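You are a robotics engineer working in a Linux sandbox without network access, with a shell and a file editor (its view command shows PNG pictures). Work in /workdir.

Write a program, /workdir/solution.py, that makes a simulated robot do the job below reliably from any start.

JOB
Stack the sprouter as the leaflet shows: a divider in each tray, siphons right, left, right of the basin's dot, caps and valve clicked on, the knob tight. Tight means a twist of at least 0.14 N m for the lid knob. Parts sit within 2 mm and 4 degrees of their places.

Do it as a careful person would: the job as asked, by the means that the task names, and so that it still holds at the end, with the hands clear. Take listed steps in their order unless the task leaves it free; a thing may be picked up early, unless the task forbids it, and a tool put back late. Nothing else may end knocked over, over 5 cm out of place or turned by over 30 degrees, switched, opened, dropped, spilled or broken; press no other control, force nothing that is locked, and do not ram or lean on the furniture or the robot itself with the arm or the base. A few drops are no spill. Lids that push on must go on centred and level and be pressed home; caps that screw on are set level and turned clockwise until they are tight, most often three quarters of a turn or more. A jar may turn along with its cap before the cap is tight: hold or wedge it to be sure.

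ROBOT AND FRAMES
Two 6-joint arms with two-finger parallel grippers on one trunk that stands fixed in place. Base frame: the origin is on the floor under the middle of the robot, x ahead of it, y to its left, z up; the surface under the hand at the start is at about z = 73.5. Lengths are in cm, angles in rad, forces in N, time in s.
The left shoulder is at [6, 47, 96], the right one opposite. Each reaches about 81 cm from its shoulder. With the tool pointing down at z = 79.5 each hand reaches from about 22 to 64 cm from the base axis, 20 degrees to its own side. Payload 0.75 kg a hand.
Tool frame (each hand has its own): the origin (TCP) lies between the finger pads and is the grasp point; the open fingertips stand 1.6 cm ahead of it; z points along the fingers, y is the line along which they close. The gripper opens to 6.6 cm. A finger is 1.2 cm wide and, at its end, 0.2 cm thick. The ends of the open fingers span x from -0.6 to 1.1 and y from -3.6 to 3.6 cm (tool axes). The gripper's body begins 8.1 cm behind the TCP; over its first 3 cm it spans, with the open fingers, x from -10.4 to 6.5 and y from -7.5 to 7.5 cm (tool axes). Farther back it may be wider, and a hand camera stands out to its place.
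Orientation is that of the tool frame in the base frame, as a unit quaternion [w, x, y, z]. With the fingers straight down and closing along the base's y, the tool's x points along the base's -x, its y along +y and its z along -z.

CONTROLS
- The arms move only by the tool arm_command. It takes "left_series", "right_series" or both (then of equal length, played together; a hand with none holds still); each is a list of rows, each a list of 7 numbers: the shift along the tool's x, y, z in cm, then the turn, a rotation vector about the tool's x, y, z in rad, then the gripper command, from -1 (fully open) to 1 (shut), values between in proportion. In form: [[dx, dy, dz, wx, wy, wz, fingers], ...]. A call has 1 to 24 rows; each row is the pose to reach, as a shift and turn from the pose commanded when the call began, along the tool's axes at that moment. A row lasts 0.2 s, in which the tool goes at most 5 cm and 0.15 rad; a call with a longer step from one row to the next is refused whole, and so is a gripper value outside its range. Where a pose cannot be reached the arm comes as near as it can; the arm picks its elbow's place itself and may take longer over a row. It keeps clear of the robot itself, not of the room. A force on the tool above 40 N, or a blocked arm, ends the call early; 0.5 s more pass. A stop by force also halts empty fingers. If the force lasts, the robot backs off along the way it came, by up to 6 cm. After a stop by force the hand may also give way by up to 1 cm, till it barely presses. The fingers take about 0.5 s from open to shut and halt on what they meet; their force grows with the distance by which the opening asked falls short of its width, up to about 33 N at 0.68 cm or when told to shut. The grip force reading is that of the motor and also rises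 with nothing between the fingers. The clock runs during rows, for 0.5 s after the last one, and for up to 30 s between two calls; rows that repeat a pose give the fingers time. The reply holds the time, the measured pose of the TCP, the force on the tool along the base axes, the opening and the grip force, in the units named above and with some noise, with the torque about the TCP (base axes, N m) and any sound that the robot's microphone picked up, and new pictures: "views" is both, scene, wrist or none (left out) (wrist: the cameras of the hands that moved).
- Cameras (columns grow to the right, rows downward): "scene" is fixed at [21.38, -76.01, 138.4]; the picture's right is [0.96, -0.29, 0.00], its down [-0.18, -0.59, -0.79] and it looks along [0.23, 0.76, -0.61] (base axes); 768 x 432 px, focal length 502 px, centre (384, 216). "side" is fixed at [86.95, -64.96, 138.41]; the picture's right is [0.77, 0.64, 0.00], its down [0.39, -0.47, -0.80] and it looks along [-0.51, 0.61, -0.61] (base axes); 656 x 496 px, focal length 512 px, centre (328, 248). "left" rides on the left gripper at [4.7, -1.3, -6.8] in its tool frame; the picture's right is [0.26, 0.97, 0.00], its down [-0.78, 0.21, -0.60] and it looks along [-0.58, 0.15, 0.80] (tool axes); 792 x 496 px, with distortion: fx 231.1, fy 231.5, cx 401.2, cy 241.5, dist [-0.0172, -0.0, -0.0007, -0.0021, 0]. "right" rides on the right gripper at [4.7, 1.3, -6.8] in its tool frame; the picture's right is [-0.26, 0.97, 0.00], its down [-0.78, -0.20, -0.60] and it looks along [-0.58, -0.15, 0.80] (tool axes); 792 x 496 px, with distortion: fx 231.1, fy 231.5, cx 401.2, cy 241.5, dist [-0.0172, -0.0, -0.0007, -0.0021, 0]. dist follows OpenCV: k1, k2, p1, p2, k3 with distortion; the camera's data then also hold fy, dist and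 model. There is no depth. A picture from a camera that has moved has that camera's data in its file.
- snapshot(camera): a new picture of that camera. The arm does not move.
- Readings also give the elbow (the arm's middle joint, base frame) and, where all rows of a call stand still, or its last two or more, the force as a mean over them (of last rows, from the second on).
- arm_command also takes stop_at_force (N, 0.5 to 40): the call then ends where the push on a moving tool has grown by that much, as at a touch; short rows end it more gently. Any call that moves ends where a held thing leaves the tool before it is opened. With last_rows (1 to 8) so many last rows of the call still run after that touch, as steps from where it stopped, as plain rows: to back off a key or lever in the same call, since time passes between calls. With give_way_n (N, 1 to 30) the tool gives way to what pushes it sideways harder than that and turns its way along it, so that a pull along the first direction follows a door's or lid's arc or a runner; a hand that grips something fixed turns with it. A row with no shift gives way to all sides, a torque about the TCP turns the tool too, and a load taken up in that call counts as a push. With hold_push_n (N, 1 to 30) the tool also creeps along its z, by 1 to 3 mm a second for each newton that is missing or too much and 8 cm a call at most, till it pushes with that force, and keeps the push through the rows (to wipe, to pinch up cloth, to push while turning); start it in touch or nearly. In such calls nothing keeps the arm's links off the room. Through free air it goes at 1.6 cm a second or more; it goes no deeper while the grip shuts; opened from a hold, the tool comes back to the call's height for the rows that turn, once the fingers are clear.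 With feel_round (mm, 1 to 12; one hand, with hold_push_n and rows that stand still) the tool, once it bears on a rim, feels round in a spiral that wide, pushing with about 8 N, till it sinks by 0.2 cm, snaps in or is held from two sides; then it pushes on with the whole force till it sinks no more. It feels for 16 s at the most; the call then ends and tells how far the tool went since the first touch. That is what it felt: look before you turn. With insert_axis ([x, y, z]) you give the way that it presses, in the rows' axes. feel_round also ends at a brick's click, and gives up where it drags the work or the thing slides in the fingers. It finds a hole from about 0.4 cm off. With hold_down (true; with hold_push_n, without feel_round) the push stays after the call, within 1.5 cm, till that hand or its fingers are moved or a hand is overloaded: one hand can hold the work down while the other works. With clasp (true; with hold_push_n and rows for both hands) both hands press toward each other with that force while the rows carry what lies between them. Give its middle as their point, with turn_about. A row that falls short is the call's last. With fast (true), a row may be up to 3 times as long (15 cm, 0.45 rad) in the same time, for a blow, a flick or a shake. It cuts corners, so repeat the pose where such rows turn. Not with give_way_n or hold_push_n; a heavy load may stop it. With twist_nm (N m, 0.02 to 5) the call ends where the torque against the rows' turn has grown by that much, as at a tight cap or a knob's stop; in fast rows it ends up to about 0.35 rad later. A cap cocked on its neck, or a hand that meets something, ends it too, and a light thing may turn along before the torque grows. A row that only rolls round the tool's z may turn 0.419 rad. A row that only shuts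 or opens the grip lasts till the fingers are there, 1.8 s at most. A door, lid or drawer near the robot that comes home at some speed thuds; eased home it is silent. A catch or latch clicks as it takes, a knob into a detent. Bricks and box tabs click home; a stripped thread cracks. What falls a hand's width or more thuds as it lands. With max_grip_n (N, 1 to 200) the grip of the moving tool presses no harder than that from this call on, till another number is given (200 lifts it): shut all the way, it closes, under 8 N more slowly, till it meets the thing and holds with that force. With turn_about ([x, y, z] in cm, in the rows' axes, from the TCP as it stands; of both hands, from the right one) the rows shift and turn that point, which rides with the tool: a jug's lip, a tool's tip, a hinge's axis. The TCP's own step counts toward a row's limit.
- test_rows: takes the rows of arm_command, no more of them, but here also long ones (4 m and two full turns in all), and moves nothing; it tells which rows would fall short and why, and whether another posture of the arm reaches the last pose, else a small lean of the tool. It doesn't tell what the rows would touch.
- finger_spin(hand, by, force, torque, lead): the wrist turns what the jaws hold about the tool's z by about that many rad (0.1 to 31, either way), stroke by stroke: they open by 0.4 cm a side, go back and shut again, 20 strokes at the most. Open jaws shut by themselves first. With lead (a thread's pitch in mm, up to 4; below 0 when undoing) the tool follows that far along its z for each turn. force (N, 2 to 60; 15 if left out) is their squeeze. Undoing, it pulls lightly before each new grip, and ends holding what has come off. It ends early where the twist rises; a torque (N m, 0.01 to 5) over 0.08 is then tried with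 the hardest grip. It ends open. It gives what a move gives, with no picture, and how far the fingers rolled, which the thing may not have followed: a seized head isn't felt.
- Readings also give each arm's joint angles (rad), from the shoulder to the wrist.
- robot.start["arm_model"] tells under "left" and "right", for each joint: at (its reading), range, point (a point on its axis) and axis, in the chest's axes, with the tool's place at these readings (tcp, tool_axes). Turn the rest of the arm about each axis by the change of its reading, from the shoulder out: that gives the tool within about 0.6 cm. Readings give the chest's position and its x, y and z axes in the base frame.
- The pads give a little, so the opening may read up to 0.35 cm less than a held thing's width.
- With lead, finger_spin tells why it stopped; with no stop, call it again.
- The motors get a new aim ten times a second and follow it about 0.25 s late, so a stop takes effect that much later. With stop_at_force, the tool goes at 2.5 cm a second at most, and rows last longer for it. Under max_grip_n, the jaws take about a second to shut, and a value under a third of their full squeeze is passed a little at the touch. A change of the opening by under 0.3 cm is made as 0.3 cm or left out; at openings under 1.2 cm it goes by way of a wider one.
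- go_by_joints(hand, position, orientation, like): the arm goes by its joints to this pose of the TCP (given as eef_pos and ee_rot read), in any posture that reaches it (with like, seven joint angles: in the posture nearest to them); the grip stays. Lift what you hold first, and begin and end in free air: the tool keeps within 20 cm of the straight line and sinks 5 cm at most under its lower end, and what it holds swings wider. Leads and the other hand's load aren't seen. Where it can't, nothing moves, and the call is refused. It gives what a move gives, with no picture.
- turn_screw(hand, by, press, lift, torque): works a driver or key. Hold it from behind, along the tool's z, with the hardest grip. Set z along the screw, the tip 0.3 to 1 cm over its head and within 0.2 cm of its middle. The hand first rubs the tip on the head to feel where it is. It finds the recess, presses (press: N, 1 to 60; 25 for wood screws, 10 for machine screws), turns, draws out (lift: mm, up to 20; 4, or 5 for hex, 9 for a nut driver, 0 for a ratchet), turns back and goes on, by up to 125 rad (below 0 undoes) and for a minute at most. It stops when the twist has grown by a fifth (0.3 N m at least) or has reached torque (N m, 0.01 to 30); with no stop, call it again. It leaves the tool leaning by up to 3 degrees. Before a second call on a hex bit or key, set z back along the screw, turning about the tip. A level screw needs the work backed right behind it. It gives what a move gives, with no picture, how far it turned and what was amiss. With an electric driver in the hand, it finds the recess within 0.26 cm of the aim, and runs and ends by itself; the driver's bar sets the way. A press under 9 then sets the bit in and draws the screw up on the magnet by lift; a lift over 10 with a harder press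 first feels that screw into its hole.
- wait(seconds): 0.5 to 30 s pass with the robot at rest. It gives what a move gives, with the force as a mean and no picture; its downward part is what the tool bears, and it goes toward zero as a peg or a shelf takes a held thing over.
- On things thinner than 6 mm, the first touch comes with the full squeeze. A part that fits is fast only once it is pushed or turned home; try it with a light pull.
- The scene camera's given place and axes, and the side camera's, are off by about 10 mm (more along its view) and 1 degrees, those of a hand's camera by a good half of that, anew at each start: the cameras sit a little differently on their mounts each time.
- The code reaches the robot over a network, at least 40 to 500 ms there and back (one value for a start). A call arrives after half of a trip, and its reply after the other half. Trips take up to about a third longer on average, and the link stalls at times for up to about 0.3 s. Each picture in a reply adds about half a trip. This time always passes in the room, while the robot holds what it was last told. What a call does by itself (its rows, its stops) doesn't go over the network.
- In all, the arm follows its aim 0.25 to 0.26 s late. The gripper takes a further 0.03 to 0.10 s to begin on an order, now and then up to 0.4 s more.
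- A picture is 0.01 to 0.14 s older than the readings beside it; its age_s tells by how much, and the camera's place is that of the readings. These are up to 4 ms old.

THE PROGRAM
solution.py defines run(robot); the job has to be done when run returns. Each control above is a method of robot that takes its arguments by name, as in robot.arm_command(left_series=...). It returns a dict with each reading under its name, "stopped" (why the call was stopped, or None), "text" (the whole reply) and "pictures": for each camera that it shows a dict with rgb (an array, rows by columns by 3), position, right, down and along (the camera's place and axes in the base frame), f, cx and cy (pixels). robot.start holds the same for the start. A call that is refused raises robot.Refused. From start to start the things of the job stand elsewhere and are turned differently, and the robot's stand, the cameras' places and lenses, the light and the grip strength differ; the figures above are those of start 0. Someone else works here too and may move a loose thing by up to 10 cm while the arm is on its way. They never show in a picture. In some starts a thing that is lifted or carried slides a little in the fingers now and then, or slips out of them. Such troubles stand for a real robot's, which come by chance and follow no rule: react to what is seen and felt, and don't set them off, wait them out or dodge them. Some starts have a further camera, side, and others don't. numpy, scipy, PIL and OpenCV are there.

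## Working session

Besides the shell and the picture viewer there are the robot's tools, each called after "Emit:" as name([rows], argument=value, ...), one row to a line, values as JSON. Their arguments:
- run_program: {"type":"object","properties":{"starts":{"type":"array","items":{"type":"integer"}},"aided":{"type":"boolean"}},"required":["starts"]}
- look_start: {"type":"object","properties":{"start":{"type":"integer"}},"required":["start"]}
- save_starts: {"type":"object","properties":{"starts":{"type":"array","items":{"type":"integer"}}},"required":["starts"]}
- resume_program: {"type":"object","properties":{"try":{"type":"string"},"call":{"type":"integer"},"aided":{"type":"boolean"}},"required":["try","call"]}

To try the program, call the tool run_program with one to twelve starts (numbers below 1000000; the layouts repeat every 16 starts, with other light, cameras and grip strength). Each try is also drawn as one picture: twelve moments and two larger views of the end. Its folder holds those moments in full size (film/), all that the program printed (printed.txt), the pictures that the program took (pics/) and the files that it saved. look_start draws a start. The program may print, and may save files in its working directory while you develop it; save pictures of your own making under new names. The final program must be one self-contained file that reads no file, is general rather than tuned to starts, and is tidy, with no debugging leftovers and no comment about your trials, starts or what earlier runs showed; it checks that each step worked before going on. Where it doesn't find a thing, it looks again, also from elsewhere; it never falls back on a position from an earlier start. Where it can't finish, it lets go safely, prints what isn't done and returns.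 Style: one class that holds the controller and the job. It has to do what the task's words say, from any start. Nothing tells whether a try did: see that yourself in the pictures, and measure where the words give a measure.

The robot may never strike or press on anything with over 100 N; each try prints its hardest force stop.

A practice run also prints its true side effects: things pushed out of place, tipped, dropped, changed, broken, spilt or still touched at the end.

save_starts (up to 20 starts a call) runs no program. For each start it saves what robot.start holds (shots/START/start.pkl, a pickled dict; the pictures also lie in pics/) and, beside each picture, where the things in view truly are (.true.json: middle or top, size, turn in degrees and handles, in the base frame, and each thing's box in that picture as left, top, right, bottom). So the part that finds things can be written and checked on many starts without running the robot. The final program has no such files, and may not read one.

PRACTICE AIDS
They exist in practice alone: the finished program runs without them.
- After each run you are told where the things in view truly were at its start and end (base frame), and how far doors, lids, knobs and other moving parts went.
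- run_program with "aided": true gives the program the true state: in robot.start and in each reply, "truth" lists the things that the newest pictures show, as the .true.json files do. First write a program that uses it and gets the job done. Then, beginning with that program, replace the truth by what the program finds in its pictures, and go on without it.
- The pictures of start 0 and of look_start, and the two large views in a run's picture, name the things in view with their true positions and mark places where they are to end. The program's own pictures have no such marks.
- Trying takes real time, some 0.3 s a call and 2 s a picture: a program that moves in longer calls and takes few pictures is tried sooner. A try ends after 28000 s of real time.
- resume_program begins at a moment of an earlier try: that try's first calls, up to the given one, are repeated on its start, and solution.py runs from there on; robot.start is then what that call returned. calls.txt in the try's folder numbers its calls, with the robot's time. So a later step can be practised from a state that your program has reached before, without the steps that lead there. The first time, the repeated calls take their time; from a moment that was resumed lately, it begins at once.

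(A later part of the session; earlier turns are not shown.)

View /tmp/knob212.png

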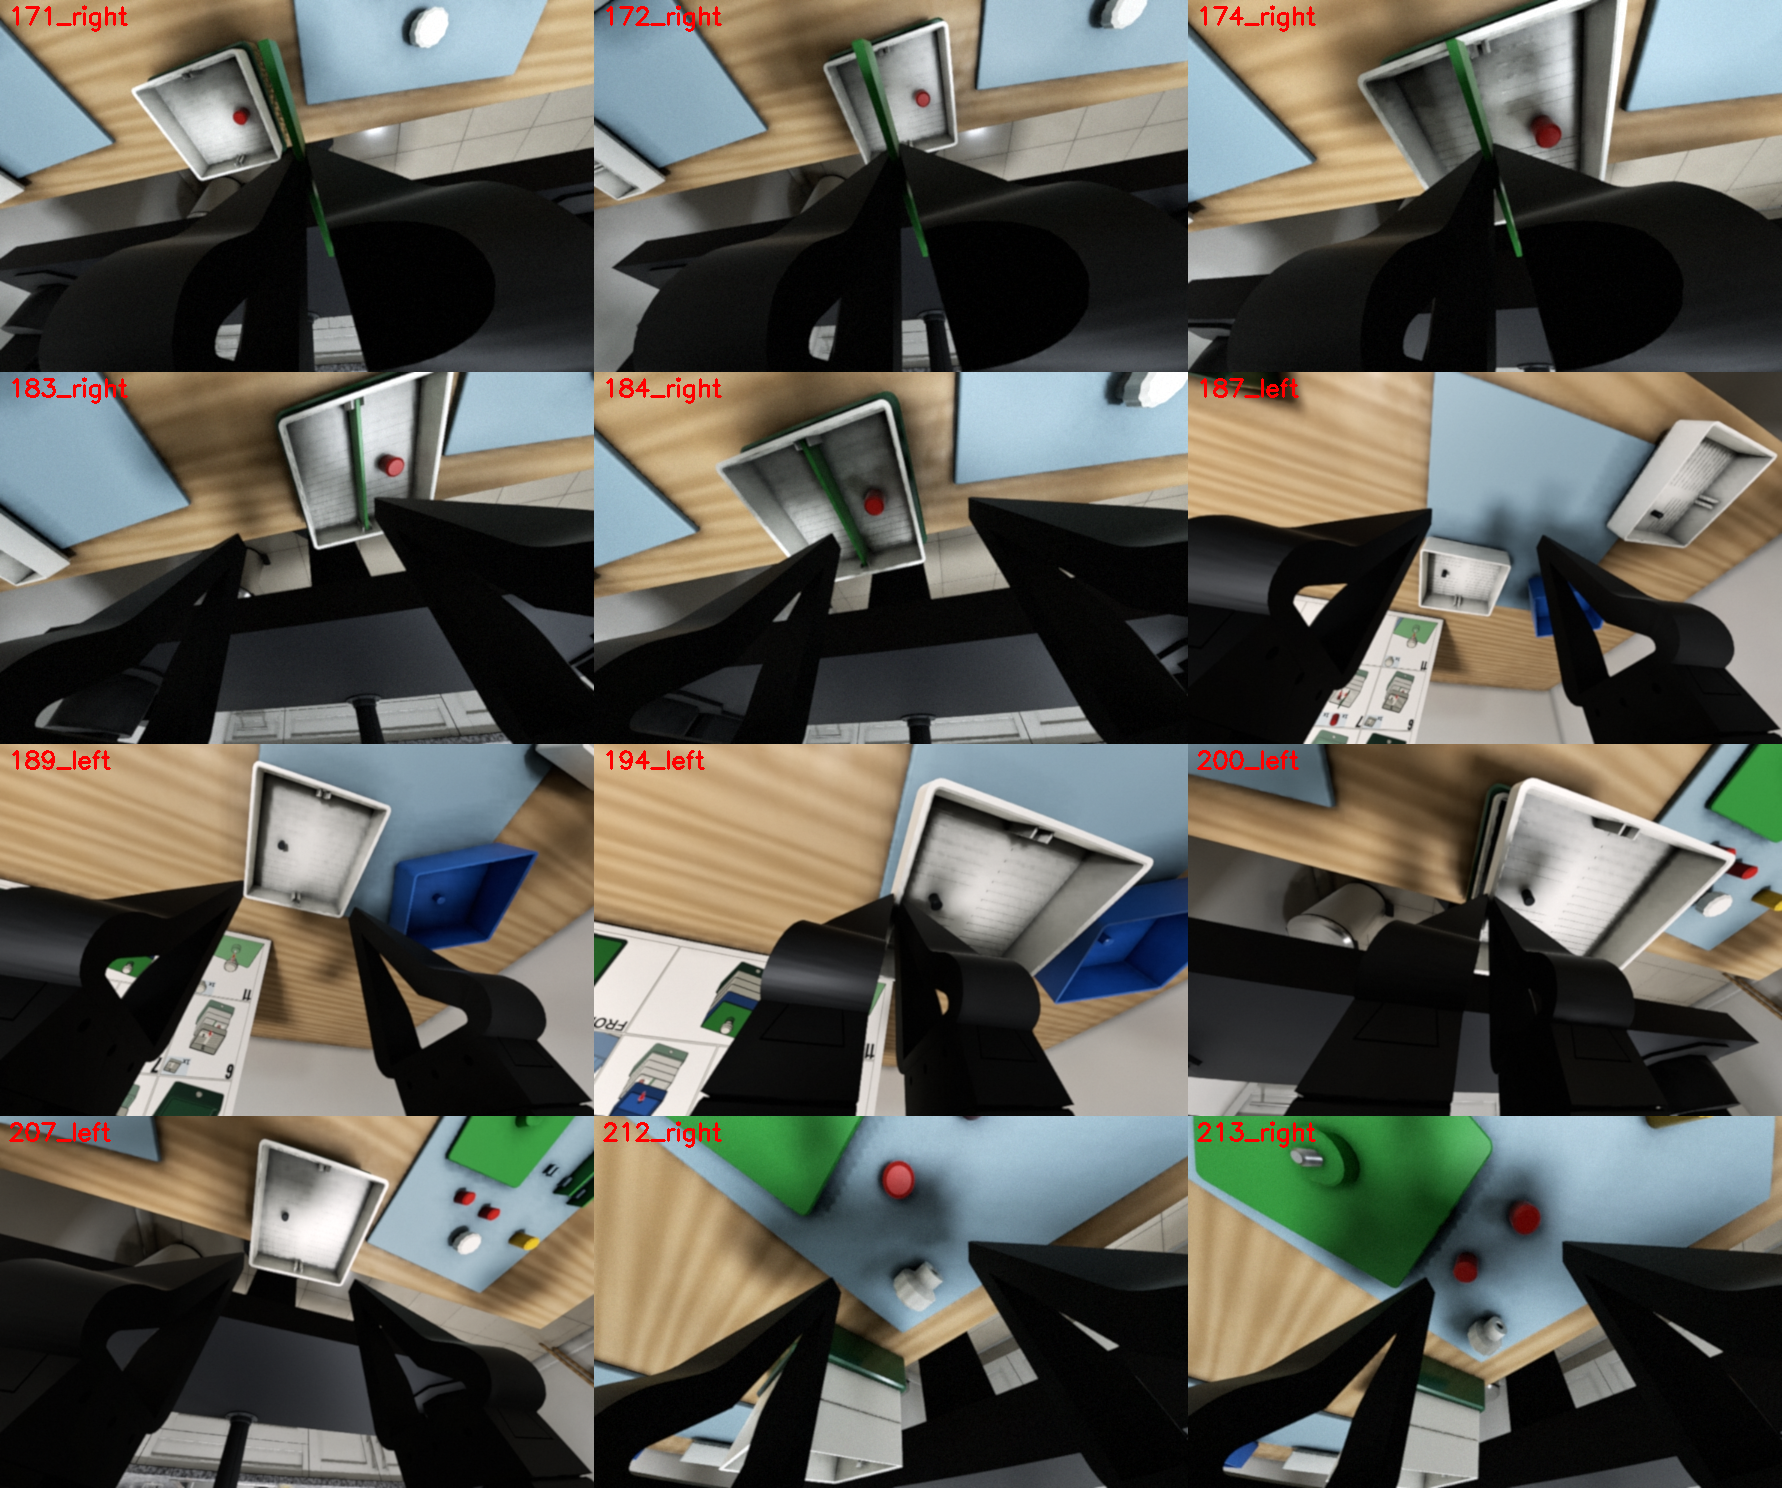

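```bash
cd /workdir && ls runs/033_start212/film; ls runs/033_start212/pics | grep -E "^(18[34]|20[67]|21[235])"; for n in 184_right 207_left 212_right 213_right 215_right; do echo $n; cat runs/033_start212/pics/$n.json 2>/dev/null | tr -d '\n ' | cut -c1-400; echo; done; grep -nE "    def " solution.py
```

```text
00_0s.png
01_39s.png
02_83s.png
03_151s.png
04_217s.png
05_300s.png
06_415s.png
07_571s.png
08_747s.png
09_923s.png
10_1079s.png
11_1253s.png
183_right.json
183_right.png
184_right.json
184_right.png
206_left.json
206_left.png
207_left.json
207_left.png
212_right.json
212_right.png
213_right.json
213_right.png
215_right.json
215_right.png
184_right
{"position":[38.84,-7.96,93.43],"right":[-0.2943,-0.9555,-0.0201],"down":[-0.74,0.2145,0.6375],"along":[-0.6048,0.2026,-0.7701],"f":231.1,"cx":401.2,"cy":241.5,"fy":231.5,"dist":[-0.0172,-0.0,-0.0007,-0.0021,0],"model":"radial","age_s":0.042}

207_left
{"position":[37.2,0.49,101.23],"right":[0.2961,-0.9551,0.0001],"down":[-0.771,-0.239,0.5903],"along":[-0.5638,-0.1748,-0.8072],"f":231.1,"cx":401.2,"cy":241.5,"fy":231.5,"dist":[-0.0172,-0.0,-0.0007,-0.0021,0],"model":"radial","age_s":0.035}

212_right
{"position":[42.22,-22.34,87.56],"right":[-0.7789,-0.6271,0.004],"down":[-0.4881,0.6104,0.6239],"along":[-0.3937,0.4841,-0.7814],"f":231.1,"cx":401.2,"cy":241.5,"fy":231.5,"dist":[-0.0172,-0.0,-0.0007,-0.0021,0],"model":"radial","age_s":0.028}

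213_right
{"position":[44.61,-27.33,87.54],"right":[-0.7798,-0.626,0.0052],"down":[-0.4885,0.6136,0.6204],"along":[-0.3916,0.4813,-0.7842],"f":231.1,"cx":401.2,"cy":241.5,"fy":231.5,"dist":[-0.0172,-0.0,-0.0007,-0.0021,0],"model":"radial","age_s":0.049}

215_right
{"position":[44.67,-24.97,86.06],"right":[-0.7766,-0.6298,-0.0122],"down":[-0.4929,0.5955,0.6344],"along":[-0.3922,0.4988,-0.7729],"f":231.1,"cx":401.2,"cy":241.5,"fy":231.5,"dist":[-0.0172,-0.0,-0.0007,-0.0021,0],"model":"radial","age_s":0.044}

23:    def __init__(self, **values):
409:    def __init__(self, robot):
428:    def true_pose(self, hand, read, errors=None, joints=None, torques=None):
436:    def make_view(self, hand, picture, read, opening):
445:    def load(self, hand):
450:    def place_view(self, view):
465:    def cover(view, points, margin=3):
472:    def layer(self, view, colour, mask=False):
479:    def balance(self, hand, views):
487:    def probes(self, view, colour, points, directions, signs, pivot, span):
511:    def best_step(self, steps, shifts, spread):
528:    def settle_step(steps, shifts, spread, moved):
546:    def align(self, pose, views, colour, edges_in, spread, axes=None, search=True):
570:    def fit(self, kind, pose, views, spread, own_edges=None, **options):
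575:        def edges_in(_, relative):
584:    def find_mount(self, hand, views):
598:        def edges_in(_, relative):
612:    def plan_of(self, views, colour, height):
625:    def map_ground(self, views):
627:        def patches(mask, reach, area):
643:    def map_obstacles(self):
651:    def hints(self, kind, views, height, count):
677:    def views_on(place, views, count):
679:        def worth(view):
686:    def shown(self, view, colour, points, mask=False):
693:    def rate(self, kind, pose, views, spread, **options):
701:    def examine(self, kind, hint, views, level=None):
717:    def find(self, kind, views, count, known, level=None):
729:    def sight(self, view, pose, spread):
741:    def adjust_arms(self, views, basin):
747:        def basin_at(x):
750:        def misses(x):
769:    def note(self, reply):
778:    def pose(self, hand):
781:    def joints(self, hand):
784:    def opening(self, hand):
787:    def view(self, hand):
791:    def joints_at(self, hand, pose, exact=True):
803:    def strain(self, hand, pose):
806:    def jump(self, hand, aim):
813:    def command(self, hand, aims, look=False, **options):
826:    def lose_aim(self, hand):
831:    def aim_for(self, hand, joints, ways, push=0.):
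836:    def steer(self, hand, legs, **options):
849:    def drive(self, hand, *goals, pace=4.5, free=True, **options):
867:    def move(self, hand, *poses, **options):
874:    def rise(self, hand, height, **options):
878:    def pitched(self, hand, pose, height):
885:    def fine_joints(self, hand, pose, point):
896:    def trim(self, hand, pose, point):
905:    def push(self, hand, force):
909:    def rub(self, hand, point, radius):
916:    def roll(self, hand, angle, pace=.1, **options):
921:    def set_fingers(self, hand, opening):
927:    def ground_under(self, points, cells=1):
931:    def gap(self, hand, pose, opening, spared=()):
947:    def lifted(self, hand, pose, height):
958:    def way_is_clear(self, hand, way, margin):
969:    def ways(self, hand, start, goal):
982:    def travel(self, hand, goal, **options):
997:    def look(self, hand, pose):
1001:    def blank(self, hand):
1010:    def seen_share(self, blank, pose, points):
1015:    def viewpoints(self, hand, part, near):
1040:    def peek(self, hand, points, cameras):
1053:    def refine(self, kind, pose, views, shift=.4, tilt=.03):
1066:    def orient(self, part, views):
1068:        def contrast(pose, spot, around, facing):
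1101:    def grasps(kind, hand, leans):
1103:        def hold(point, yaw, lean, depth):
1133:    def doubt(self):
1137:    def plan(self, part, goals, leans=LEANS, hands=HANDS):
1139:        def easiest(poses):
1165:    def park(self, hand):
1168:    def survey(self, hand):
1177:    def circle(self, hand, target):
1195:    def calibrate(self):
1223:    def take_stock(self, basin, views):
1241:    def use(self, hand):
1250:    def nearest_hand(place):
1253:    def top_tier(self):
1256:    def place_part(self, part, pose):
1262:    def miss(self, part, trouble='is not where it was'):
1267:    def confirm(self, part, views, **options):
1274:    def locate(self, hand, part, near):
1280:    def recognise(self, part, views):
1307:    def search(self, part):
1326:    def surround(self, part, plan):
1347:    def take(self, part, goals, leans=LEANS):
1370:    def lift(self, hand):
1378:    def check_grip(self, hand):
1385:    def check_hold(self, hand):
1400:    def let_go(self, hand):
1408:    def set_down(self, hand, goal):
1418:    def shift(self, part, goals, leans=LEANS):
1426:    def free_places(self, kind, spared, margin):
1444:    def places_for(self, part, cost):
1454:    def tell_ends(self, part):
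1464:    def ways_for(self, part, places):
1466:        def handy(pose):
1483:    def set_aside(self, part, keep_off):
1485:        def cost(pose):
1500:    def make_room(self, part):
1502:        def distance(other):
1512:    def relay(self, part, goals, limit):
1525:    def loose(self, *kinds):
1528:    def way_for(self, basin, spot):
1541:    def spot_for(self, basin):
1543:        def remoteness(pose):
1556:    def slide_basin(self):
1581:    def lay_out(self):
1588:    def height_over(self, hand, goal):
1591:    def hover(self, hand, base, relative):
1607:    def enter(self, hand, goal):
1621:    def insert(self, hand, base, relative):
1631:    def check_seat(self, hand, part, base, relative):
1633:        def support(pose):
1655:    def part_way_in(self, part, goal):
1662:    def add(self, kind, place, side):
1691:    def over_knob(self, knob):
1702:    def stroke(self, knob, gently):
1719:    def tighten(self):
1734:    def recover(self):
1746:    def advance(self):
1758:    def attempt(self, step, *arguments):
1766:    def work(self):
1771:    def withdraw(self):
1778:    def left_to_do(self):
```

```bash
cd /workdir && sed -n 925,1000p solution.py && sed -n 1160,1168p solution.py && sed -n 1241,1250p solution.py && sed -n 1274,1280p solution.py && sed -n 1326,1378p solution.py && cat > solution.py <<'E'
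def run(robot):
    s = robot.start
    for k in ('clock', 'left_eef_pos', 'right_eef_pos', 'right_ee_rot', 'right_force', 'right_grip_width', 'stopped'):
        print(k, s.get(k))
    r = robot.snapshot(camera='scene')
    for t in r.get('truth', []):
        if 'knob' in str(t).lower():
            print(t)
E
```

```text
    # ---- Keeping clear ----

    def ground_under(self, points, cells=1):
        """The highest ground in a square of so many cells round each point."""
        return self.table + sampled(cv2.dilate(self.ground, np.ones((cells, cells))), cells_of(points))

    def gap(self, hand, pose, opening, spared=()):
        """How far the hand at this pose, and what it holds, stay from the other parts and the room.

        The room is the robot's platform, the ground, and walls that may stand at the table's ends.
        """
        points, held = hand_points(round(opening, 1)), self.held[hand]
        if held and held not in spared:
            sides = [np.linspace(-size / 2, size / 2, 2 + int(size / 1.5)) for size in KINDS[held.kind].size]
            points = np.vstack([points, carried(held.in_hand, block(*sides))])
        body, grazing, points = points[:, 2] < -6.2, .5 * (points[:, 2] > .7), carried(pose, points)
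        others = [part for part in self.parts if part is not held and part not in spared]
        return min(gap_between(points[~body], others), gap_between(points[body], others) - .6,
                   norm(np.maximum(points[:, ::2] - PLATFORM, 0), axis=1).min() - 2,
                   (points[:, 2] - self.ground_under(points, 3) + grazing - .3 * body).min(),
                   points[:, 1].min() - self.ends[0], self.ends[1] - points[:, 1].max())

    def lifted(self, hand, pose, height):
        """The pose raised to a height, and drawn in towards the shoulder as far as the reach demands."""
        pose = raised(pose, max(0, height - pose[2, 3]))
        inward = frame(unit((SHOULDER[hand] - pose[:3, 3] + 20 * pose[:3, 2]) * [1, 1, 0]))
        for _ in range(20):
            joints = self.joints_at(hand, pose, False)
            if joints is not None and joints[2] > WORKING[2, 0]:
                break
            pose = inward @ pose
        return pose

    def way_is_clear(self, hand, way, margin):
        joints = [self.joints_at(hand, pose, False) for pose in way]
        if any(angles is None for angles in joints):
            return False
        for a, b in zip(joints, joints[1:]):
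            count = 2 + int(abs(b - a) @ [50, 50, 40, 25, 25, 12] / 4)
            if any(self.gap(hand, self.true_pose(hand, None, joints=between), self.opening(hand)) < margin
                   for between in np.linspace(a, b, count)[1:]):
                return False
        return True

    def ways(self, hand, start, goal):
        """Ways between two poses, the simplest and lowest first: straight; up, across and down; by a detour."""
        yield [start, goal]
        low = max(start[2, 3], goal[2, 3])
        for (legs, detour), height in product(((1, 0), (3, 0), (3, 12)),
                                              np.arange(low, max(low + 6, self.table + 40), 3)):
            up, down = ([self.lifted(hand, pose, z) for z in np.linspace(pose[2, 3], height, legs + 1)[1:]]
                        for pose in (start, goal))
            for column in (up, down) if detour else ():
                inward = frame(detour * unit((MIDDLES[hand] - column[-1][:3, 3]) * [1, 1, 0]))
                column.append(self.lifted(hand, inward @ column[-1], height))
            yield [start, *up, *down[::-1], goal]

    def travel(self, hand, goal, **options):
        """Goes to a pose by the first way that is clear, by a wide margin where there is one."""
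        if hand in self.adrift:
            self.jump(hand, self.aim[hand])
        start = self.pose(hand)
        room = min(self.gap(hand, pose, self.opening(hand)) for pose in (start, goal)) - .4
        for margin in (2, .7):
            for way in self.ways(hand, start, goal):
                if self.way_is_clear(hand, way, min(margin, room)):
                    self.move(hand, *way[1:], pace=3.5 if self.held[hand] else 4.7, **options)
                    return
        raise Mishap('no clear way')

    # ---- Measuring ----

    def look(self, hand, pose):
        self.travel(hand, pose, look=True)
        return self.view(hand)

                    best = Record(hand=hand, grasp=grasp, start=start, goal=goal, cost=least)
        return best

    # ---- Getting to know the robot and the table ----

    def park(self, hand):
        self.travel(hand, leaning((28, 45 * SIDE[hand], 102)))

    def survey(self, hand):
    def use(self, hand):
        """Gets the other arm out of the way, and opens the empty fingers."""
        other = HANDS[hand == 'left']
        if abs(self.read[other][1, 3]) < 40 or self.read[other][2, 3] < 97:
            self.park(other)
        if not self.held[hand]:
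            self.grip[hand] = -1.

    @staticmethod
    def nearest_hand(place):
    def locate(self, hand, part, near):
        """Measures a part from two sides, close to a tool pose."""
        views = [self.look(hand, pose) for pose in self.viewpoints(hand, part, near)]
        self.confirm(part, views)
        return views

    def recognise(self, part, views):
    def surround(self, part, plan):
        """Brings the open fingers round a part, with a last look on the way."""
        hand, grasp, part.pose = plan.hand, plan.grasp, plan.start
        self.grip[hand] = 1 - 2 * grasp.opening / FULL_OPENING
        goal = part.pose @ grasp.pose
        self.travel(hand, self.lifted(hand, goal, goal[2, 3] + 5))
        self.move(hand, raised(goal, 2.6), pace=1, look=True)
        view = self.view(hand)
        self.confirm(part, [view], shift=.25, tilt=.01)
        # One picture tells little of a shift along its rays, or within a divider that it shows edge on.
        shift, ray = part.pose[:3, 3] - plan.start[:3, 3], unit(view.camera[:3, 3] - part.pose[:3, 3])
        if norm(shift @ part.pose[:3, 0] if part.kind == 'divider' else np.cross(shift, ray)) > .45:
            raise Mishap(f'the {part.kind} has moved')
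        part.pose = plan.start
        self.move(hand, goal, pace=1)
        if self.pose(hand)[2, 3] > goal[2, 3] + .3:
            self.move(hand, raised(goal, -.15), pace=1, free=False)
        if self.pose(hand)[2, 3] > goal[2, 3] + .6:
            raise self.miss(part)
        self.trim(hand, raised(goal, self.pose(hand)[2, 3] - goal[2, 3]), np.array([TIP, 0, 1]))

    def take(self, part, goals, leans=LEANS):
        """Measures and grips a part so that it can be brought to one of the goals."""
        plan = self.plan(part, goals, leans)
        if plan:
            self.use(plan.hand)
            views = self.locate(plan.hand, part, plan.start @ plan.grasp.pose)
            if part.kind == 'tray' or part.kind in ROUND and abs(part.pose[2, 2]) > .7:
                self.orient(part, views)
            plan = self.plan(part, goals, leans, [plan.hand])
        if not plan:
            if part.sought:
                self.make_room(part)
            raise self.miss(part, 'cannot be taken as it seems to lie')
        self.surround(part, plan)
        self.set_fingers(plan.hand, 0)
        if self.opening(plan.hand) < .1:
            raise self.miss(part)
        # The pads centre the part and square it up, but for the turn of the lid about its stud.
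        off = step_of(inv(self.pose(plan.hand)) @ part.pose @ plan.grasp.pose) * [1, 0, 1, 0, 1, part.kind == 'lid']
        part.in_hand, part.width = pose_of(off) @ inv(plan.grasp.pose), self.opening(plan.hand)
        self.held[plan.hand] = part
        return plan

    def lift(self, hand):
        part = self.held[hand]
        gripped = part.in_hand
        self.rise(hand, 4, look=True)
        self.check_hold(hand)
        if part.kind in TIERS and part.in_hand[2, 3] - gripped[2, 3] > 1:
            raise Mishap(f'the {part.kind} has slid too far in the fingers')

    def check_grip(self, hand):
```

Emit:
resume_program(try="033_start212", call=210, aided=true)

```text
start 212: the program ran to its end; ended at 500 s after 1 calls; force stops 0; side effects: spr divider1 is still touched; picture: runs/034_start212/film.png
truly, at the start (base frame, cm): sprouter basin middle [46.1, 2.2, 75.5], turned -79.0 degrees; seed tray middle [40.3, 25.3, 76.3], turned -86.0 degrees; tray divider middle [52.0, -30.5, 75.6], turned -94.0 degrees; seed tray middle [34.9, 47.2, 76.1], turned 5.0 degrees; tray divider middle [51.8, -33.9, 75.6], turned -94.0 degrees; seed tray middle [55.2, 26.3, 76.3], turned -86.0 degrees; tray divider middle [51.5, -37.4, 75.6], turned -94.0 degrees; water tank middle [55.3, 44.5, 76.8], turned 30.0 degrees; sprouter lid middle [50.4, -21.3, 76.1], turned -178.0 degrees; siphon cap middle [42.1, -16.2, 75.5], turned -94.0 degrees; siphon cap middle [41.7, -21.2, 75.5], turned -94.0 degrees; siphon cap middle [41.3, -26.1, 75.5], turned -94.0 degrees; drip valve middle [37.7, -13.2, 75.5], turned -173.0 degrees; lid knob middle [37.0, -25.6, 75.9], turned 166.0 degrees; sprouter parts board middle [45.8, -26.5, 74.4], turned -94.0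 degrees; sprouter parts board middle [47.3, 33.1, 74.0], turned -86.0 degrees
truly, at the end (base frame, cm): sprouter basin middle [33.3, -1.6, 75.5], turned -87.0 degrees; seed tray middle [33.3, -1.5, 78.8], turned -87.0 degrees; tray divider middle [33.4, -1.5, 78.7], turned 93.0 degrees; seed tray middle [34.9, 47.2, 76.1], turned 5.0 degrees; tray divider middle [33.3, -1.3, 85.5], turned 93.0 degrees; seed tray middle [33.3, -1.5, 81.9], turned 93.0 degrees; tray divider middle [51.5, -37.4, 75.6], turned -94.0 degrees; water tank middle [55.3, 44.5, 76.8], turned 30.0 degrees; sprouter lid middle [50.4, -21.3, 76.1], turned -178.0 degrees; siphon cap middle [33.5, -4.3, 78.6], turned -133.0 degrees; siphon cap middle [33.2, 1.3, 81.7], turned 56.0 degrees; siphon cap middle [41.3, -26.1, 75.5], turned -94.0 degrees; drip valve middle [40.1, -34.7, 75.9], turned -46.0 degrees; lid knob middle [36.2, -17.7, 76.1], turned -176.0 degrees; sprouter parts board middle [45.8, -26.5, 74.4], turned -94.0 degrees; sprouter parts board middle [47.3, 33.1, 74.0], turned -86.0 degrees
clock 500.1
left_eef_pos [28.05, 45.08, 102.01]
right_eef_pos [33.91, -1.3, 86.84]
right_ee_rot [-0.028, 0.999, -0.017, -0.013]
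right_force [-2.1, -2.0, -0.9]
right_grip_width 0.18
stopped None
{'name': 'lid knob', 'centre': [36.2, -17.7, 76.1], 'size': [3.2, 3.2, 2.8], 'yaw': -176.0, 'tilt': 90, 'foot_top_z': [74.0, 78.2]}
```

```bash
cd /workdir && wc -l runs/033_start212/calls.txt; tail -3 runs/033_start212/calls.txt; head -5 runs/033_start212/calls.txt; awk '{print $4}' runs/033_start212/calls.txt | sort | uniq -c; ls runs/033_start212/pics | grep png | tail -3;  ls runs/033_start212/pics | grep png | tr '\n' ' ' | cut -c1-3000; echo; sed -n 769,925p solution.py 2>/dev/null | head -0; sed -n 806,880p fin/solution_v33.txt
```

```text
546 runs/033_start212/calls.txt
544 1244.0 s arm_command
545 1248.8 s arm_command
546 1252.4 s arm_command
1 2.0 s go_by_joints
2 3.9 s go_by_joints
3 5.6 s arm_command
4 7.4 s arm_command
5 9.2 s arm_command
    543 arm_command
      3 go_by_joints
578_right.png
600_right.png
601_right.png
000_left.png 000_right.png 000_scene.png 000_side.png 003_left.png 005_left.png 006_left.png 007_left.png 009_left.png 010_left.png 013_right.png 014_right.png 015_right.png 017_right.png 018_right.png 019_right.png 022_left.png 024_left.png 025_left.png 027_left.png 028_left.png 031_left.png 033_left.png 037_right.png 040_right.png 042_right.png 043_right.png 046_right.png 049_right.png 051_right.png 057_left.png 058_left.png 060_left.png 073_left.png 074_left.png 078_right.png 081_right.png 082_right.png 083_right.png 086_right.png 094_right.png 096_right.png 106_left.png 107_left.png 109_left.png 116_left.png 118_left.png 120_left.png 122_left.png 128_left.png 129_left.png 134_right.png 135_right.png 137_right.png 145_right.png 146_right.png 147_right.png 149_right.png 160_right.png 162_right.png 164_right.png 168_right.png 171_right.png 172_right.png 174_right.png 183_right.png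 184_right.png 187_left.png 189_left.png 191_left.png 194_left.png 196_left.png 198_left.png 200_left.png 206_left.png 207_left.png 212_right.png 213_right.png 215_right.png 219_right.png 222_right.png 223_right.png 225_right.png 235_right.png 236_right.png 238_right.png 242_right.png 245_right.png 246_right.png 248_right.png 258_right.png 259_right.png 263_left.png 264_left.png 266_left.png 274_left.png 276_left.png 277_left.png 279_left.png 286_left.png 287_left.png 292_right.png 293_right.png 295_right.png 299_right.png 300_right.png 302_right.png 304_right.png 318_right.png 320_right.png 322_right.png 327_right.png 329_right.png 330_right.png 332_right.png 342_right.png 343_right.png 346_left.png 347_left.png 349_left.png 353_left.png 356_left.png 357_left.png 359_left.png 367_left.png 368_left.png 372_right.png 373_right.png 376_right.png 381_right.png 382_right.png 383_right.png 385_right.png 396_right.png 398_right.png 400_right.png 404_right.png 405_right.png 406_right.png 408_right.png 416_right.png 417_right.png 418_right.png 419_right.png 422_right.png 423_right.png 424_right.png 425_right.png 427_right.png 428_right.png 430_right.png 434_right.png 437_right.png 443_right.png 445_right.png 447_right.png 448_right.png 450_right.png 453_right.png 455_right.png 463_right.png 464_right.png 466_right.png 473_right.png 475_right.png 476_right.png 478_right.png 485_right.png 486_right.png 489_right.png 490_right.png 492_right.png 506_right.png 522_right.png 536_right.png 552_right.png 564_right.png 578_right.png 600_right.png 601_right.png 

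    def jump(self, hand, aim):
        """Goes to a commanded pose by the joints, after which the commanded pose is known."""
        x, y, z, w = Rotation.from_matrix(aim[:3, :3]).as_quat()
        self.note(self.robot.go_by_joints(hand=hand, position=aim[:3, 3].tolist(), orientation=[w, x, y, z]))
        self.aim[hand] = aim
        self.adrift.discard(hand)

    def command(self, hand, aims, look=False, **options):
        """Sends commanded poses as rows."""
        while aims:
            chunk, aims = aims[:20], aims[20:]
            rows = [[*step_of(inv(self.aim[hand]) @ aim).tolist(), self.grip[hand]] for aim in chunk]
            views = 'wrist' if look and not aims else 'none'
            self.note(self.robot.arm_command(**{hand + '_series': rows}, views=views, **options))
            self.aim[hand] = chunk[-1]
            if self.reply['stopped']:
                self.lose_aim(hand)
                break
        return self.reply

    def lose_aim(self, hand):
        """Notes that the robot has taken the measured pose for the commanded one."""
        self.aim[hand] = self.read[hand]
        self.adrift.add(hand)

    def aim_for(self, hand, joints, ways, push=0.):
        """The aims with which the joints come to rest at these angles, after moving these ways."""
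        weight, friction = self.extra_lag[hand]
        return joints - lag_of(hand, joints, ways, push) - weight - ways * friction

    def steer(self, hand, legs, **options):
        """Takes the joints' aims through legs, each an end and a pace in cm a row."""
        last, aims = joints_for(hand, self.aim[hand]), [self.aim[hand]]
        for index, (end, pace) in enumerate(legs, 1):
            for count in range(1, 200):
                shares = 1 - (1 - np.arange(1, count + 1) / count) ** (1.5 if index == len(legs) else 1)
                leg = [tool_pose(hand, last + (end - last) * share) for share in shares]
                steps = np.array([step_of(inv(a) @ b) for a, b in zip(aims[-1:] + leg, leg)])
                if norm(steps[:, :3], axis=1).max() < pace and norm(steps[:, 3:], axis=1).max() < min(.145, pace / 12):
                    break
            aims, last = aims + leg, end
        self.command(hand, aims[1:] + aims[-1:], **options)

    def drive(self, hand, *goals, pace=4.5, free=True, **options):
        """Takes the joints through goals, allowing for their lag, and learns that lag in free air.

        Each leg begins by taking up the friction; a joint that is to stay rests in the middle of it.
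        """
        joints, legs = self.joints(hand), []
        for goal in goals:
            ways = np.sign(goal - joints) * (abs(goal - joints) > LEAST_MOVE)
            far, goal = abs(goal - joints) > .01, np.where(ways, goal, joints)
            legs += [(self.aim_for(hand, joints, ways), 4.5), (self.aim_for(hand, goal, ways), pace)]
            joints = goal
        self.steer(hand, legs, **options)
        if self.reply['stopped']:
            raise Mishap('the arm was stopped')
        if free and hand not in self.adrift:
            miss = np.clip(self.joints(hand) - joints, -.012, .012) * far * [.08, .2, .1, .1, .12, .1]
            self.extra_lag[hand] += [miss, miss * ways]

    def move(self, hand, *poses, **options):
        """Takes the tool through true poses."""
        goals = [self.joints_at(hand, pose) for pose in poses]
        if any(goal is None for goal in goals):
            raise Mishap('a pose is out of reach')
        self.drive(hand, *goals, **options)

    def rise(self, hand, height, **options):
        start = self.pose(hand)
        self.move(hand, self.lifted(hand, start, start[2, 3] + height), pace=1.2, **options)

    def pitched(self, hand, pose, height):
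        """The pose that the shoulder alone raises by a height."""
        joints = self.joints_at(hand, pose)
```

```bash
cd /workdir && grep -n "self\.robot\.\|robot\.start" fin/solution_v33.txt; sed -n '140,200p' runs/033_start212/calls.txt | awk '{printf "%s:%s ", $1, $2}'; echo; ls runs/034_start212 runs/034_start212/pics runs/034_start212/film | head -40; cat runs/034_start212/calls.txt | tail -3; sed -n 896,924p fin/solution_v33.txt; sed -n 1400,1408p fin/solution_v33.txt; sed -n 1588,1690p fin/solution_v33.txt
```

```text
424:        self.note(robot.start)
809:        self.note(self.robot.go_by_joints(hand=hand, position=aim[:3, 3].tolist(), orientation=[w, x, y, z]))
819:            self.note(self.robot.arm_command(**{hand + '_series': rows}, views=views, **options))
1762:        except (Mishap, ValueError, self.robot.Refused) as mishap:
140:344.6 141:346.0 142:347.9 143:349.6 144:351.1 145:352.4 146:353.8 147:356.1 148:357.8 149:359.6 150:364.6 151:368.2 152:370.9 153:373.4 154:375.0 155:377.0 156:379.0 157:380.4 158:382.5 159:387.7 160:391.4 161:393.6 162:395.9 163:397.8 164:399.2 165:401.1 166:402.4 167:403.9 168:406.1 169:407.9 170:409.9 171:414.7 172:418.2 173:423.0 174:425.4 175:427.0 176:428.4 177:430.3 178:432.3 179:433.6 180:435.1 181:437.2 182:442.1 183:446.6 184:448.9 185:450.8 186:452.7 187:454.5 188:455.8 189:457.1 190:458.6 191:460.1 192:461.3 193:462.8 194:465.1 195:469.4 196:471.2 197:472.9 198:474.5 199:476.5 200:477.8 
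runs/034_start212:
calls.txt
film
film.png
pics
printed.txt
solution.py

runs/034_start212/film:
00_0s.png
01_24s.png
02_55s.png
03_83s.png
04_111s.png
05_151s.png
06_181s.png
07_229s.png
08_285s.png
09_352s.png
10_437s.png
11_500s.png

runs/034_start212/pics:
253_scene.json
253_scene.png
209 498.8 s arm_command
210 500.1 s arm_command
211 500.2 s snapshot
    def trim(self, hand, pose, point):
        """Sets the wrist so that the shoulder alone brings a point of the tool to its place at a pose."""
        for effort in range(4):
            change = (self.fine_joints(hand, pose, point) - self.joints(hand)) * WRIST
            change *= abs(change) > [1, 1, 1, .003, .003, .007]
            if not change.any():
                break
            self.drive(hand, self.joints(hand) + change + .0012 * effort * np.sign(change), pace=1)

    def push(self, hand, force):
        """Presses straight down from where the tool bears on something."""
        self.steer(hand, [(self.aim_for(hand, self.joints(hand), PITCH, force), .5)] * 2)

    def rub(self, hand, point, radius):
        """Takes a point of the tool once round a level circle, by the wrist alone."""
        aim = joints_for(hand, self.aim[hand])
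        levers = jacobian(hand, aim, carried(self.aim[hand], point))[:2, 3:5]
        circle = np.linalg.solve(levers, rings((radius, 0))[::2, :2].T).T
        self.command(hand, [tool_pose(hand, aim + [0, 0, 0, *turn, 0]) for turn in [*circle, circle[0], (0, 0)]])

    def roll(self, hand, angle, pace=.1, **options):
        """Turns the tool clockwise about its own axis, by the last joint alone."""
        angles = np.linspace(0, angle, int(abs(angle) / pace) + 2)[1:]
        return self.command(hand, [self.aim[hand] @ spun(share) for share in [*angles, angle]], **options)

    def set_fingers(self, hand, opening):
        self.grip[hand] = 1 - 2 * opening / FULL_OPENING
        self.command(hand, [self.aim[hand]] * 3)

    def let_go(self, hand):
        """Eases the arm, opens the fingers a little and draws them up."""
        part, self.held[hand] = self.held[hand], None
        part.pose = self.pose(hand) @ part.in_hand
        self.drive(hand, self.joints(hand), free=False)
        self.set_fingers(hand, self.opening(hand) + 1.2)
        self.rise(hand, 5, free=False)

    def set_down(self, hand, goal):
    def height_over(self, hand, goal):
        return (self.pose(hand) @ self.held[hand].in_hand)[2, 3] - goal[2, 3]

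    def hover(self, hand, base, relative):
        """Holds the part just over its place on a tier, and measures both there."""
        part = self.held[hand]
        views = self.locate(hand, base, base.pose @ relative @ inv(part.in_hand))
        self.check_hold(hand)
        for _ in range(3):
            in_hand = part.in_hand
            entry = raised(base.pose @ relative, ENTRY[part.kind]) @ inv(in_hand)
            self.travel(hand, self.pitched(hand, entry, 4))
            self.move(hand, self.pitched(hand, entry, 1.4), pace=1, look=True)
            self.check_hold(hand)
            if part.kind in ROUND or norm(turn_of(part.in_hand @ inv(in_hand))) < 1.5 * DEG:
                break
        if part.kind not in TIERS:
            self.confirm(base, [views[-1], self.view(hand)], shift=.1, tilt=.005)

    def enter(self, hand, goal):
        """Lowers the part from its hover into or onto its place, and tells whether it went in."""
        part = self.held[hand]
        height, seated, size = ENTRY[part.kind], SEATED[part.kind], KINDS[part.kind].size[2]
        tool, foot = goal @ inv(part.in_hand), carried(part.in_hand, (0, 0, -size / 2))
        self.trim(hand, raised(tool, height), foot)
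        below = self.fine_joints(hand, raised(tool, height - (.6 if part.kind in ROUND else 1.3)), foot)
        self.drive(hand, np.where(PITCH, below, self.joints(hand)), pace=1, free=False)
        if part.kind in ROUND and self.height_over(hand, goal) > seated:
            self.rub(hand, foot, .2)
        if part.kind not in TIERS and self.height_over(hand, goal) < max(seated, height - .65):
            self.drive(hand, self.fine_joints(hand, raised(tool, -.6), foot), pace=1, free=False)
        return self.height_over(hand, goal) < seated

    def insert(self, hand, base, relative):
        """Puts the held part in its place on a tier; where it does not go in, it is measured and tried anew."""
        kind = self.held[hand].kind
        for probe in PROBES:
            self.hover(hand, base, relative)
            if self.enter(hand, frame(probe) @ base.pose @ relative) or 'snap' in self.heard:
                return
            self.rise(hand, ENTRY[kind] + 3, free=False)
        raise Mishap(f'the {kind} does not go in')

    def check_seat(self, hand, part, base, relative):
        """Makes sure that a part that was let go is in its place on a tier: found there, or fitting there as well."""
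        def support(pose):
            return self.fit(part.kind, pose, views, [.03, .03, .02, .001, .001, .004], search=False).support

        near = self.pose(hand)
        self.use(hand)
        part.pose = base.pose @ relative
        views = self.locate(hand, part, raised(near, -5))
        if part.kind == 'tray':
            self.orient(part, views)
        elif part.kind not in TIERS:
            self.confirm(base, views, shift=.2, tilt=.01)
        goal = base.pose @ relative
        points = corners(part.kind) * (part.kind not in ROUND)
        off = carried(inv(goal) @ part.pose, points) - points
        astray = off[:, 2].max() > .3 or abs(off[:, :2]).max() > .35
        if part.kind == 'divider':
            # Its ends are hidden in their slots, so only a shift across the lines of sight shows.
            across = unit(np.cross([carried(inv(goal), view.camera[:3, 3]) for view in views], [0, 1, 0]))
            astray = abs(off @ across.T).max() > .22
        if astray and support(goal) < .75 * support(part.pose):
            raise Mishap(f'the {part.kind} does not sit in its place')

    def part_way_in(self, part, goal):
        """Whether a part has begun to go into its place, so that it would take the tier along if it were lifted."""
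        local = inv(goal) @ part.pose
        if part.kind == 'divider':
            return not self.doubt() and np.all(abs(carried(local, corners(part.kind))) < [.6, 5.9, 3])
        return part.kind in CLICKING and norm(local[:3, 3]) < .7

    def add(self, kind, place, side):
        """Brings the next part to the stack."""
        self.lay_out()
        base = self.top_tier()
        goals = turns(base.pose @ frame(place), 12 if kind in ROUND else 2 if kind == 'divider' else 4)
        if side:
            goals = [max(goals, key=lambda pose: side * pose[:3, 0] @ self.stack[0].pose[:3, 0])]
        part = min(self.loose(kind), key=lambda part: norm(part.pose[:2, 3] - base.pose[:2, 3]))
        plan = self.plan(part, goals)
        if not plan:
            self.relay(part, goals, np.inf)
        elif kind in CLICKING and plan.cost > 1.2 and not overlaps(kind, part.pose, [base]):
            self.relay(part, goals, .6)
        plan = self.take(part, goals)
        relative = inv(base.pose) @ plan.goal
        if not self.part_way_in(part, plan.goal):
            self.lift(plan.hand)
            self.insert(plan.hand, base, relative)
        for force in PRESSES.get(kind, ()):
            if 'snap' not in self.heard:
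                self.push(plan.hand, force)
        self.let_go(plan.hand)
        if kind not in CLICKING:
            self.check_seat(plan.hand, part, base, relative)
        elif 'snap' not in self.heard:
            raise Mishap(f'the {kind} did not click')
        part.pose, self.heard = base.pose @ relative, ''
        self.stack.append(part)
```

Emit:
resume_program(try="033_start212", call=174, aided=true)

```text
start 212: the program ran to its end; ended at 426 s after 1 calls; force stops 0; side effects: none; picture: runs/035_start212/film.png
truly, at the start (base frame, cm): sprouter basin middle [46.1, 2.2, 75.5], turned -79.0 degrees; seed tray middle [40.3, 25.3, 76.3], turned -86.0 degrees; tray divider middle [52.0, -30.5, 75.6], turned -94.0 degrees; seed tray middle [34.9, 47.2, 76.1], turned 5.0 degrees; tray divider middle [51.8, -33.9, 75.6], turned -94.0 degrees; seed tray middle [55.2, 26.3, 76.3], turned -86.0 degrees; tray divider middle [51.5, -37.4, 75.6], turned -94.0 degrees; water tank middle [55.3, 44.5, 76.8], turned 30.0 degrees; sprouter lid middle [50.4, -21.3, 76.1], turned -178.0 degrees; siphon cap middle [42.1, -16.2, 75.5], turned -94.0 degrees; siphon cap middle [41.7, -21.2, 75.5], turned -94.0 degrees; siphon cap middle [41.3, -26.1, 75.5], turned -94.0 degrees; drip valve middle [37.7, -13.2, 75.5], turned -173.0 degrees; lid knob middle [37.0, -25.6, 75.9], turned 166.0 degrees; sprouter parts board middle [45.8, -26.5, 74.4], turned -94.0 degrees; sprouter parts board middle [47.3, 33.1, 74.0], turned -86.0 degrees
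truly, at the end (base frame, cm): sprouter basin middle [33.3, -1.6, 75.5], turned -87.0 degrees; seed tray middle [33.3, -1.5, 78.8], turned -87.0 degrees; tray divider middle [33.4, -1.5, 78.7], turned 93.0 degrees; seed tray middle [34.9, 47.2, 76.1], turned 5.0 degrees; tray divider middle [51.8, -33.9, 75.6], turned -94.0 degrees; seed tray middle [33.4, -1.5, 81.9], turned 93.0 degrees; tray divider middle [51.5, -37.4, 75.6], turned -94.0 degrees; water tank middle [55.3, 44.5, 76.8], turned 30.0 degrees; sprouter lid middle [50.4, -21.3, 76.1], turned -178.0 degrees; siphon cap middle [33.5, -4.3, 78.6], turned -133.0 degrees; siphon cap middle [41.7, -21.2, 75.5], turned -94.0 degrees; siphon cap middle [41.3, -26.1, 75.5], turned -94.0 degrees; drip valve middle [40.1, -34.7, 75.9], turned -46.0 degrees; lid knob middle [36.2, -17.7, 76.1], turned -176.0 degrees; sprouter parts board middle [45.8, -26.5, 74.4], turned -94.0 degrees; sprouter parts board middle [47.3, 33.1, 74.0], turned -86.0 degrees
clock 425.4
left_eef_pos [28.11, 45.0, 101.96]
right_eef_pos [38.89, -18.36, 80.98]
right_ee_rot [-0.008, 0.95, -0.312, -0.015]
right_force [-3.9, -2.8, 1.5]
right_grip_width 6.6
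stopped None
{'name': 'lid knob', 'centre': [36.2, -17.7, 76.1], 'size': [3.2, 3.2, 2.8], 'yaw': -176.0, 'tilt': 90, 'foot_top_z': [74.0, 78.2]}
```

Emit:
resume_program(try="033_start212", call=173, aided=true)

```text
start 212: the program ran to its end; ended at 423 s after 1 calls; force stops 0; side effects: none; picture: runs/036_start212/film.png
truly, at the start (base frame, cm): sprouter basin middle [46.1, 2.2, 75.5], turned -79.0 degrees; seed tray middle [40.3, 25.3, 76.3], turned -86.0 degrees; tray divider middle [52.0, -30.5, 75.6], turned -94.0 degrees; seed tray middle [34.9, 47.2, 76.1], turned 5.0 degrees; tray divider middle [51.8, -33.9, 75.6], turned -94.0 degrees; seed tray middle [55.2, 26.3, 76.3], turned -86.0 degrees; tray divider middle [51.5, -37.4, 75.6], turned -94.0 degrees; water tank middle [55.3, 44.5, 76.8], turned 30.0 degrees; sprouter lid middle [50.4, -21.3, 76.1], turned -178.0 degrees; siphon cap middle [42.1, -16.2, 75.5], turned -94.0 degrees; siphon cap middle [41.7, -21.2, 75.5], turned -94.0 degrees; siphon cap middle [41.3, -26.1, 75.5], turned -94.0 degrees; drip valve middle [37.7, -13.2, 75.5], turned -173.0 degrees; lid knob middle [37.0, -25.6, 75.9], turned 166.0 degrees; sprouter parts board middle [45.8, -26.5, 74.4], turned -94.0 degrees; sprouter parts board middle [47.3, 33.1, 74.0], turned -86.0 degrees
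truly, at the end (base frame, cm): sprouter basin middle [33.3, -1.6, 75.5], turned -87.0 degrees; seed tray middle [33.3, -1.5, 78.8], turned -87.0 degrees; tray divider middle [33.4, -1.5, 78.7], turned 93.0 degrees; seed tray middle [34.9, 47.2, 76.1], turned 5.0 degrees; tray divider middle [51.8, -33.9, 75.6], turned -94.0 degrees; seed tray middle [33.4, -1.5, 81.9], turned 93.0 degrees; tray divider middle [51.5, -37.4, 75.6], turned -94.0 degrees; water tank middle [55.3, 44.5, 76.8], turned 30.0 degrees; sprouter lid middle [50.4, -21.3, 76.1], turned -178.0 degrees; siphon cap middle [33.5, -4.3, 78.6], turned -133.0 degrees; siphon cap middle [41.7, -21.2, 75.5], turned -94.0 degrees; siphon cap middle [41.3, -26.1, 75.5], turned -94.0 degrees; drip valve middle [40.1, -34.7, 75.9], turned -46.0 degrees; lid knob middle [37.0, -25.6, 75.9], turned 166.0 degrees; sprouter parts board middle [45.8, -26.5, 74.4], turned -94.0 degrees; sprouter parts board middle [47.3, 33.1, 74.0], turned -86.0 degrees
clock 423.0
left_eef_pos [28.13, 44.99, 101.98]
right_eef_pos [39.65, -23.24, 85.86]
right_ee_rot [-0.003, 0.864, -0.503, -0.018]
right_force [-5.8, -3.4, 0.5]
right_grip_width 6.6
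stopped None
{'name': 'lid knob', 'centre': [37.0, -25.6, 75.9], 'size': [3.2, 3.2, 2.8], 'yaw': 166.0, 'tilt': 0, 'foot_top_z': [74.5, 77.3]}
```

```bash
cd /workdir && cp fin/solution_v33.txt solution.py && cmp solution.py runs/033_start212/solution.py && echo "restored, identical to the one run in 033"
```

```text
restored, identical to the one run in 033
```

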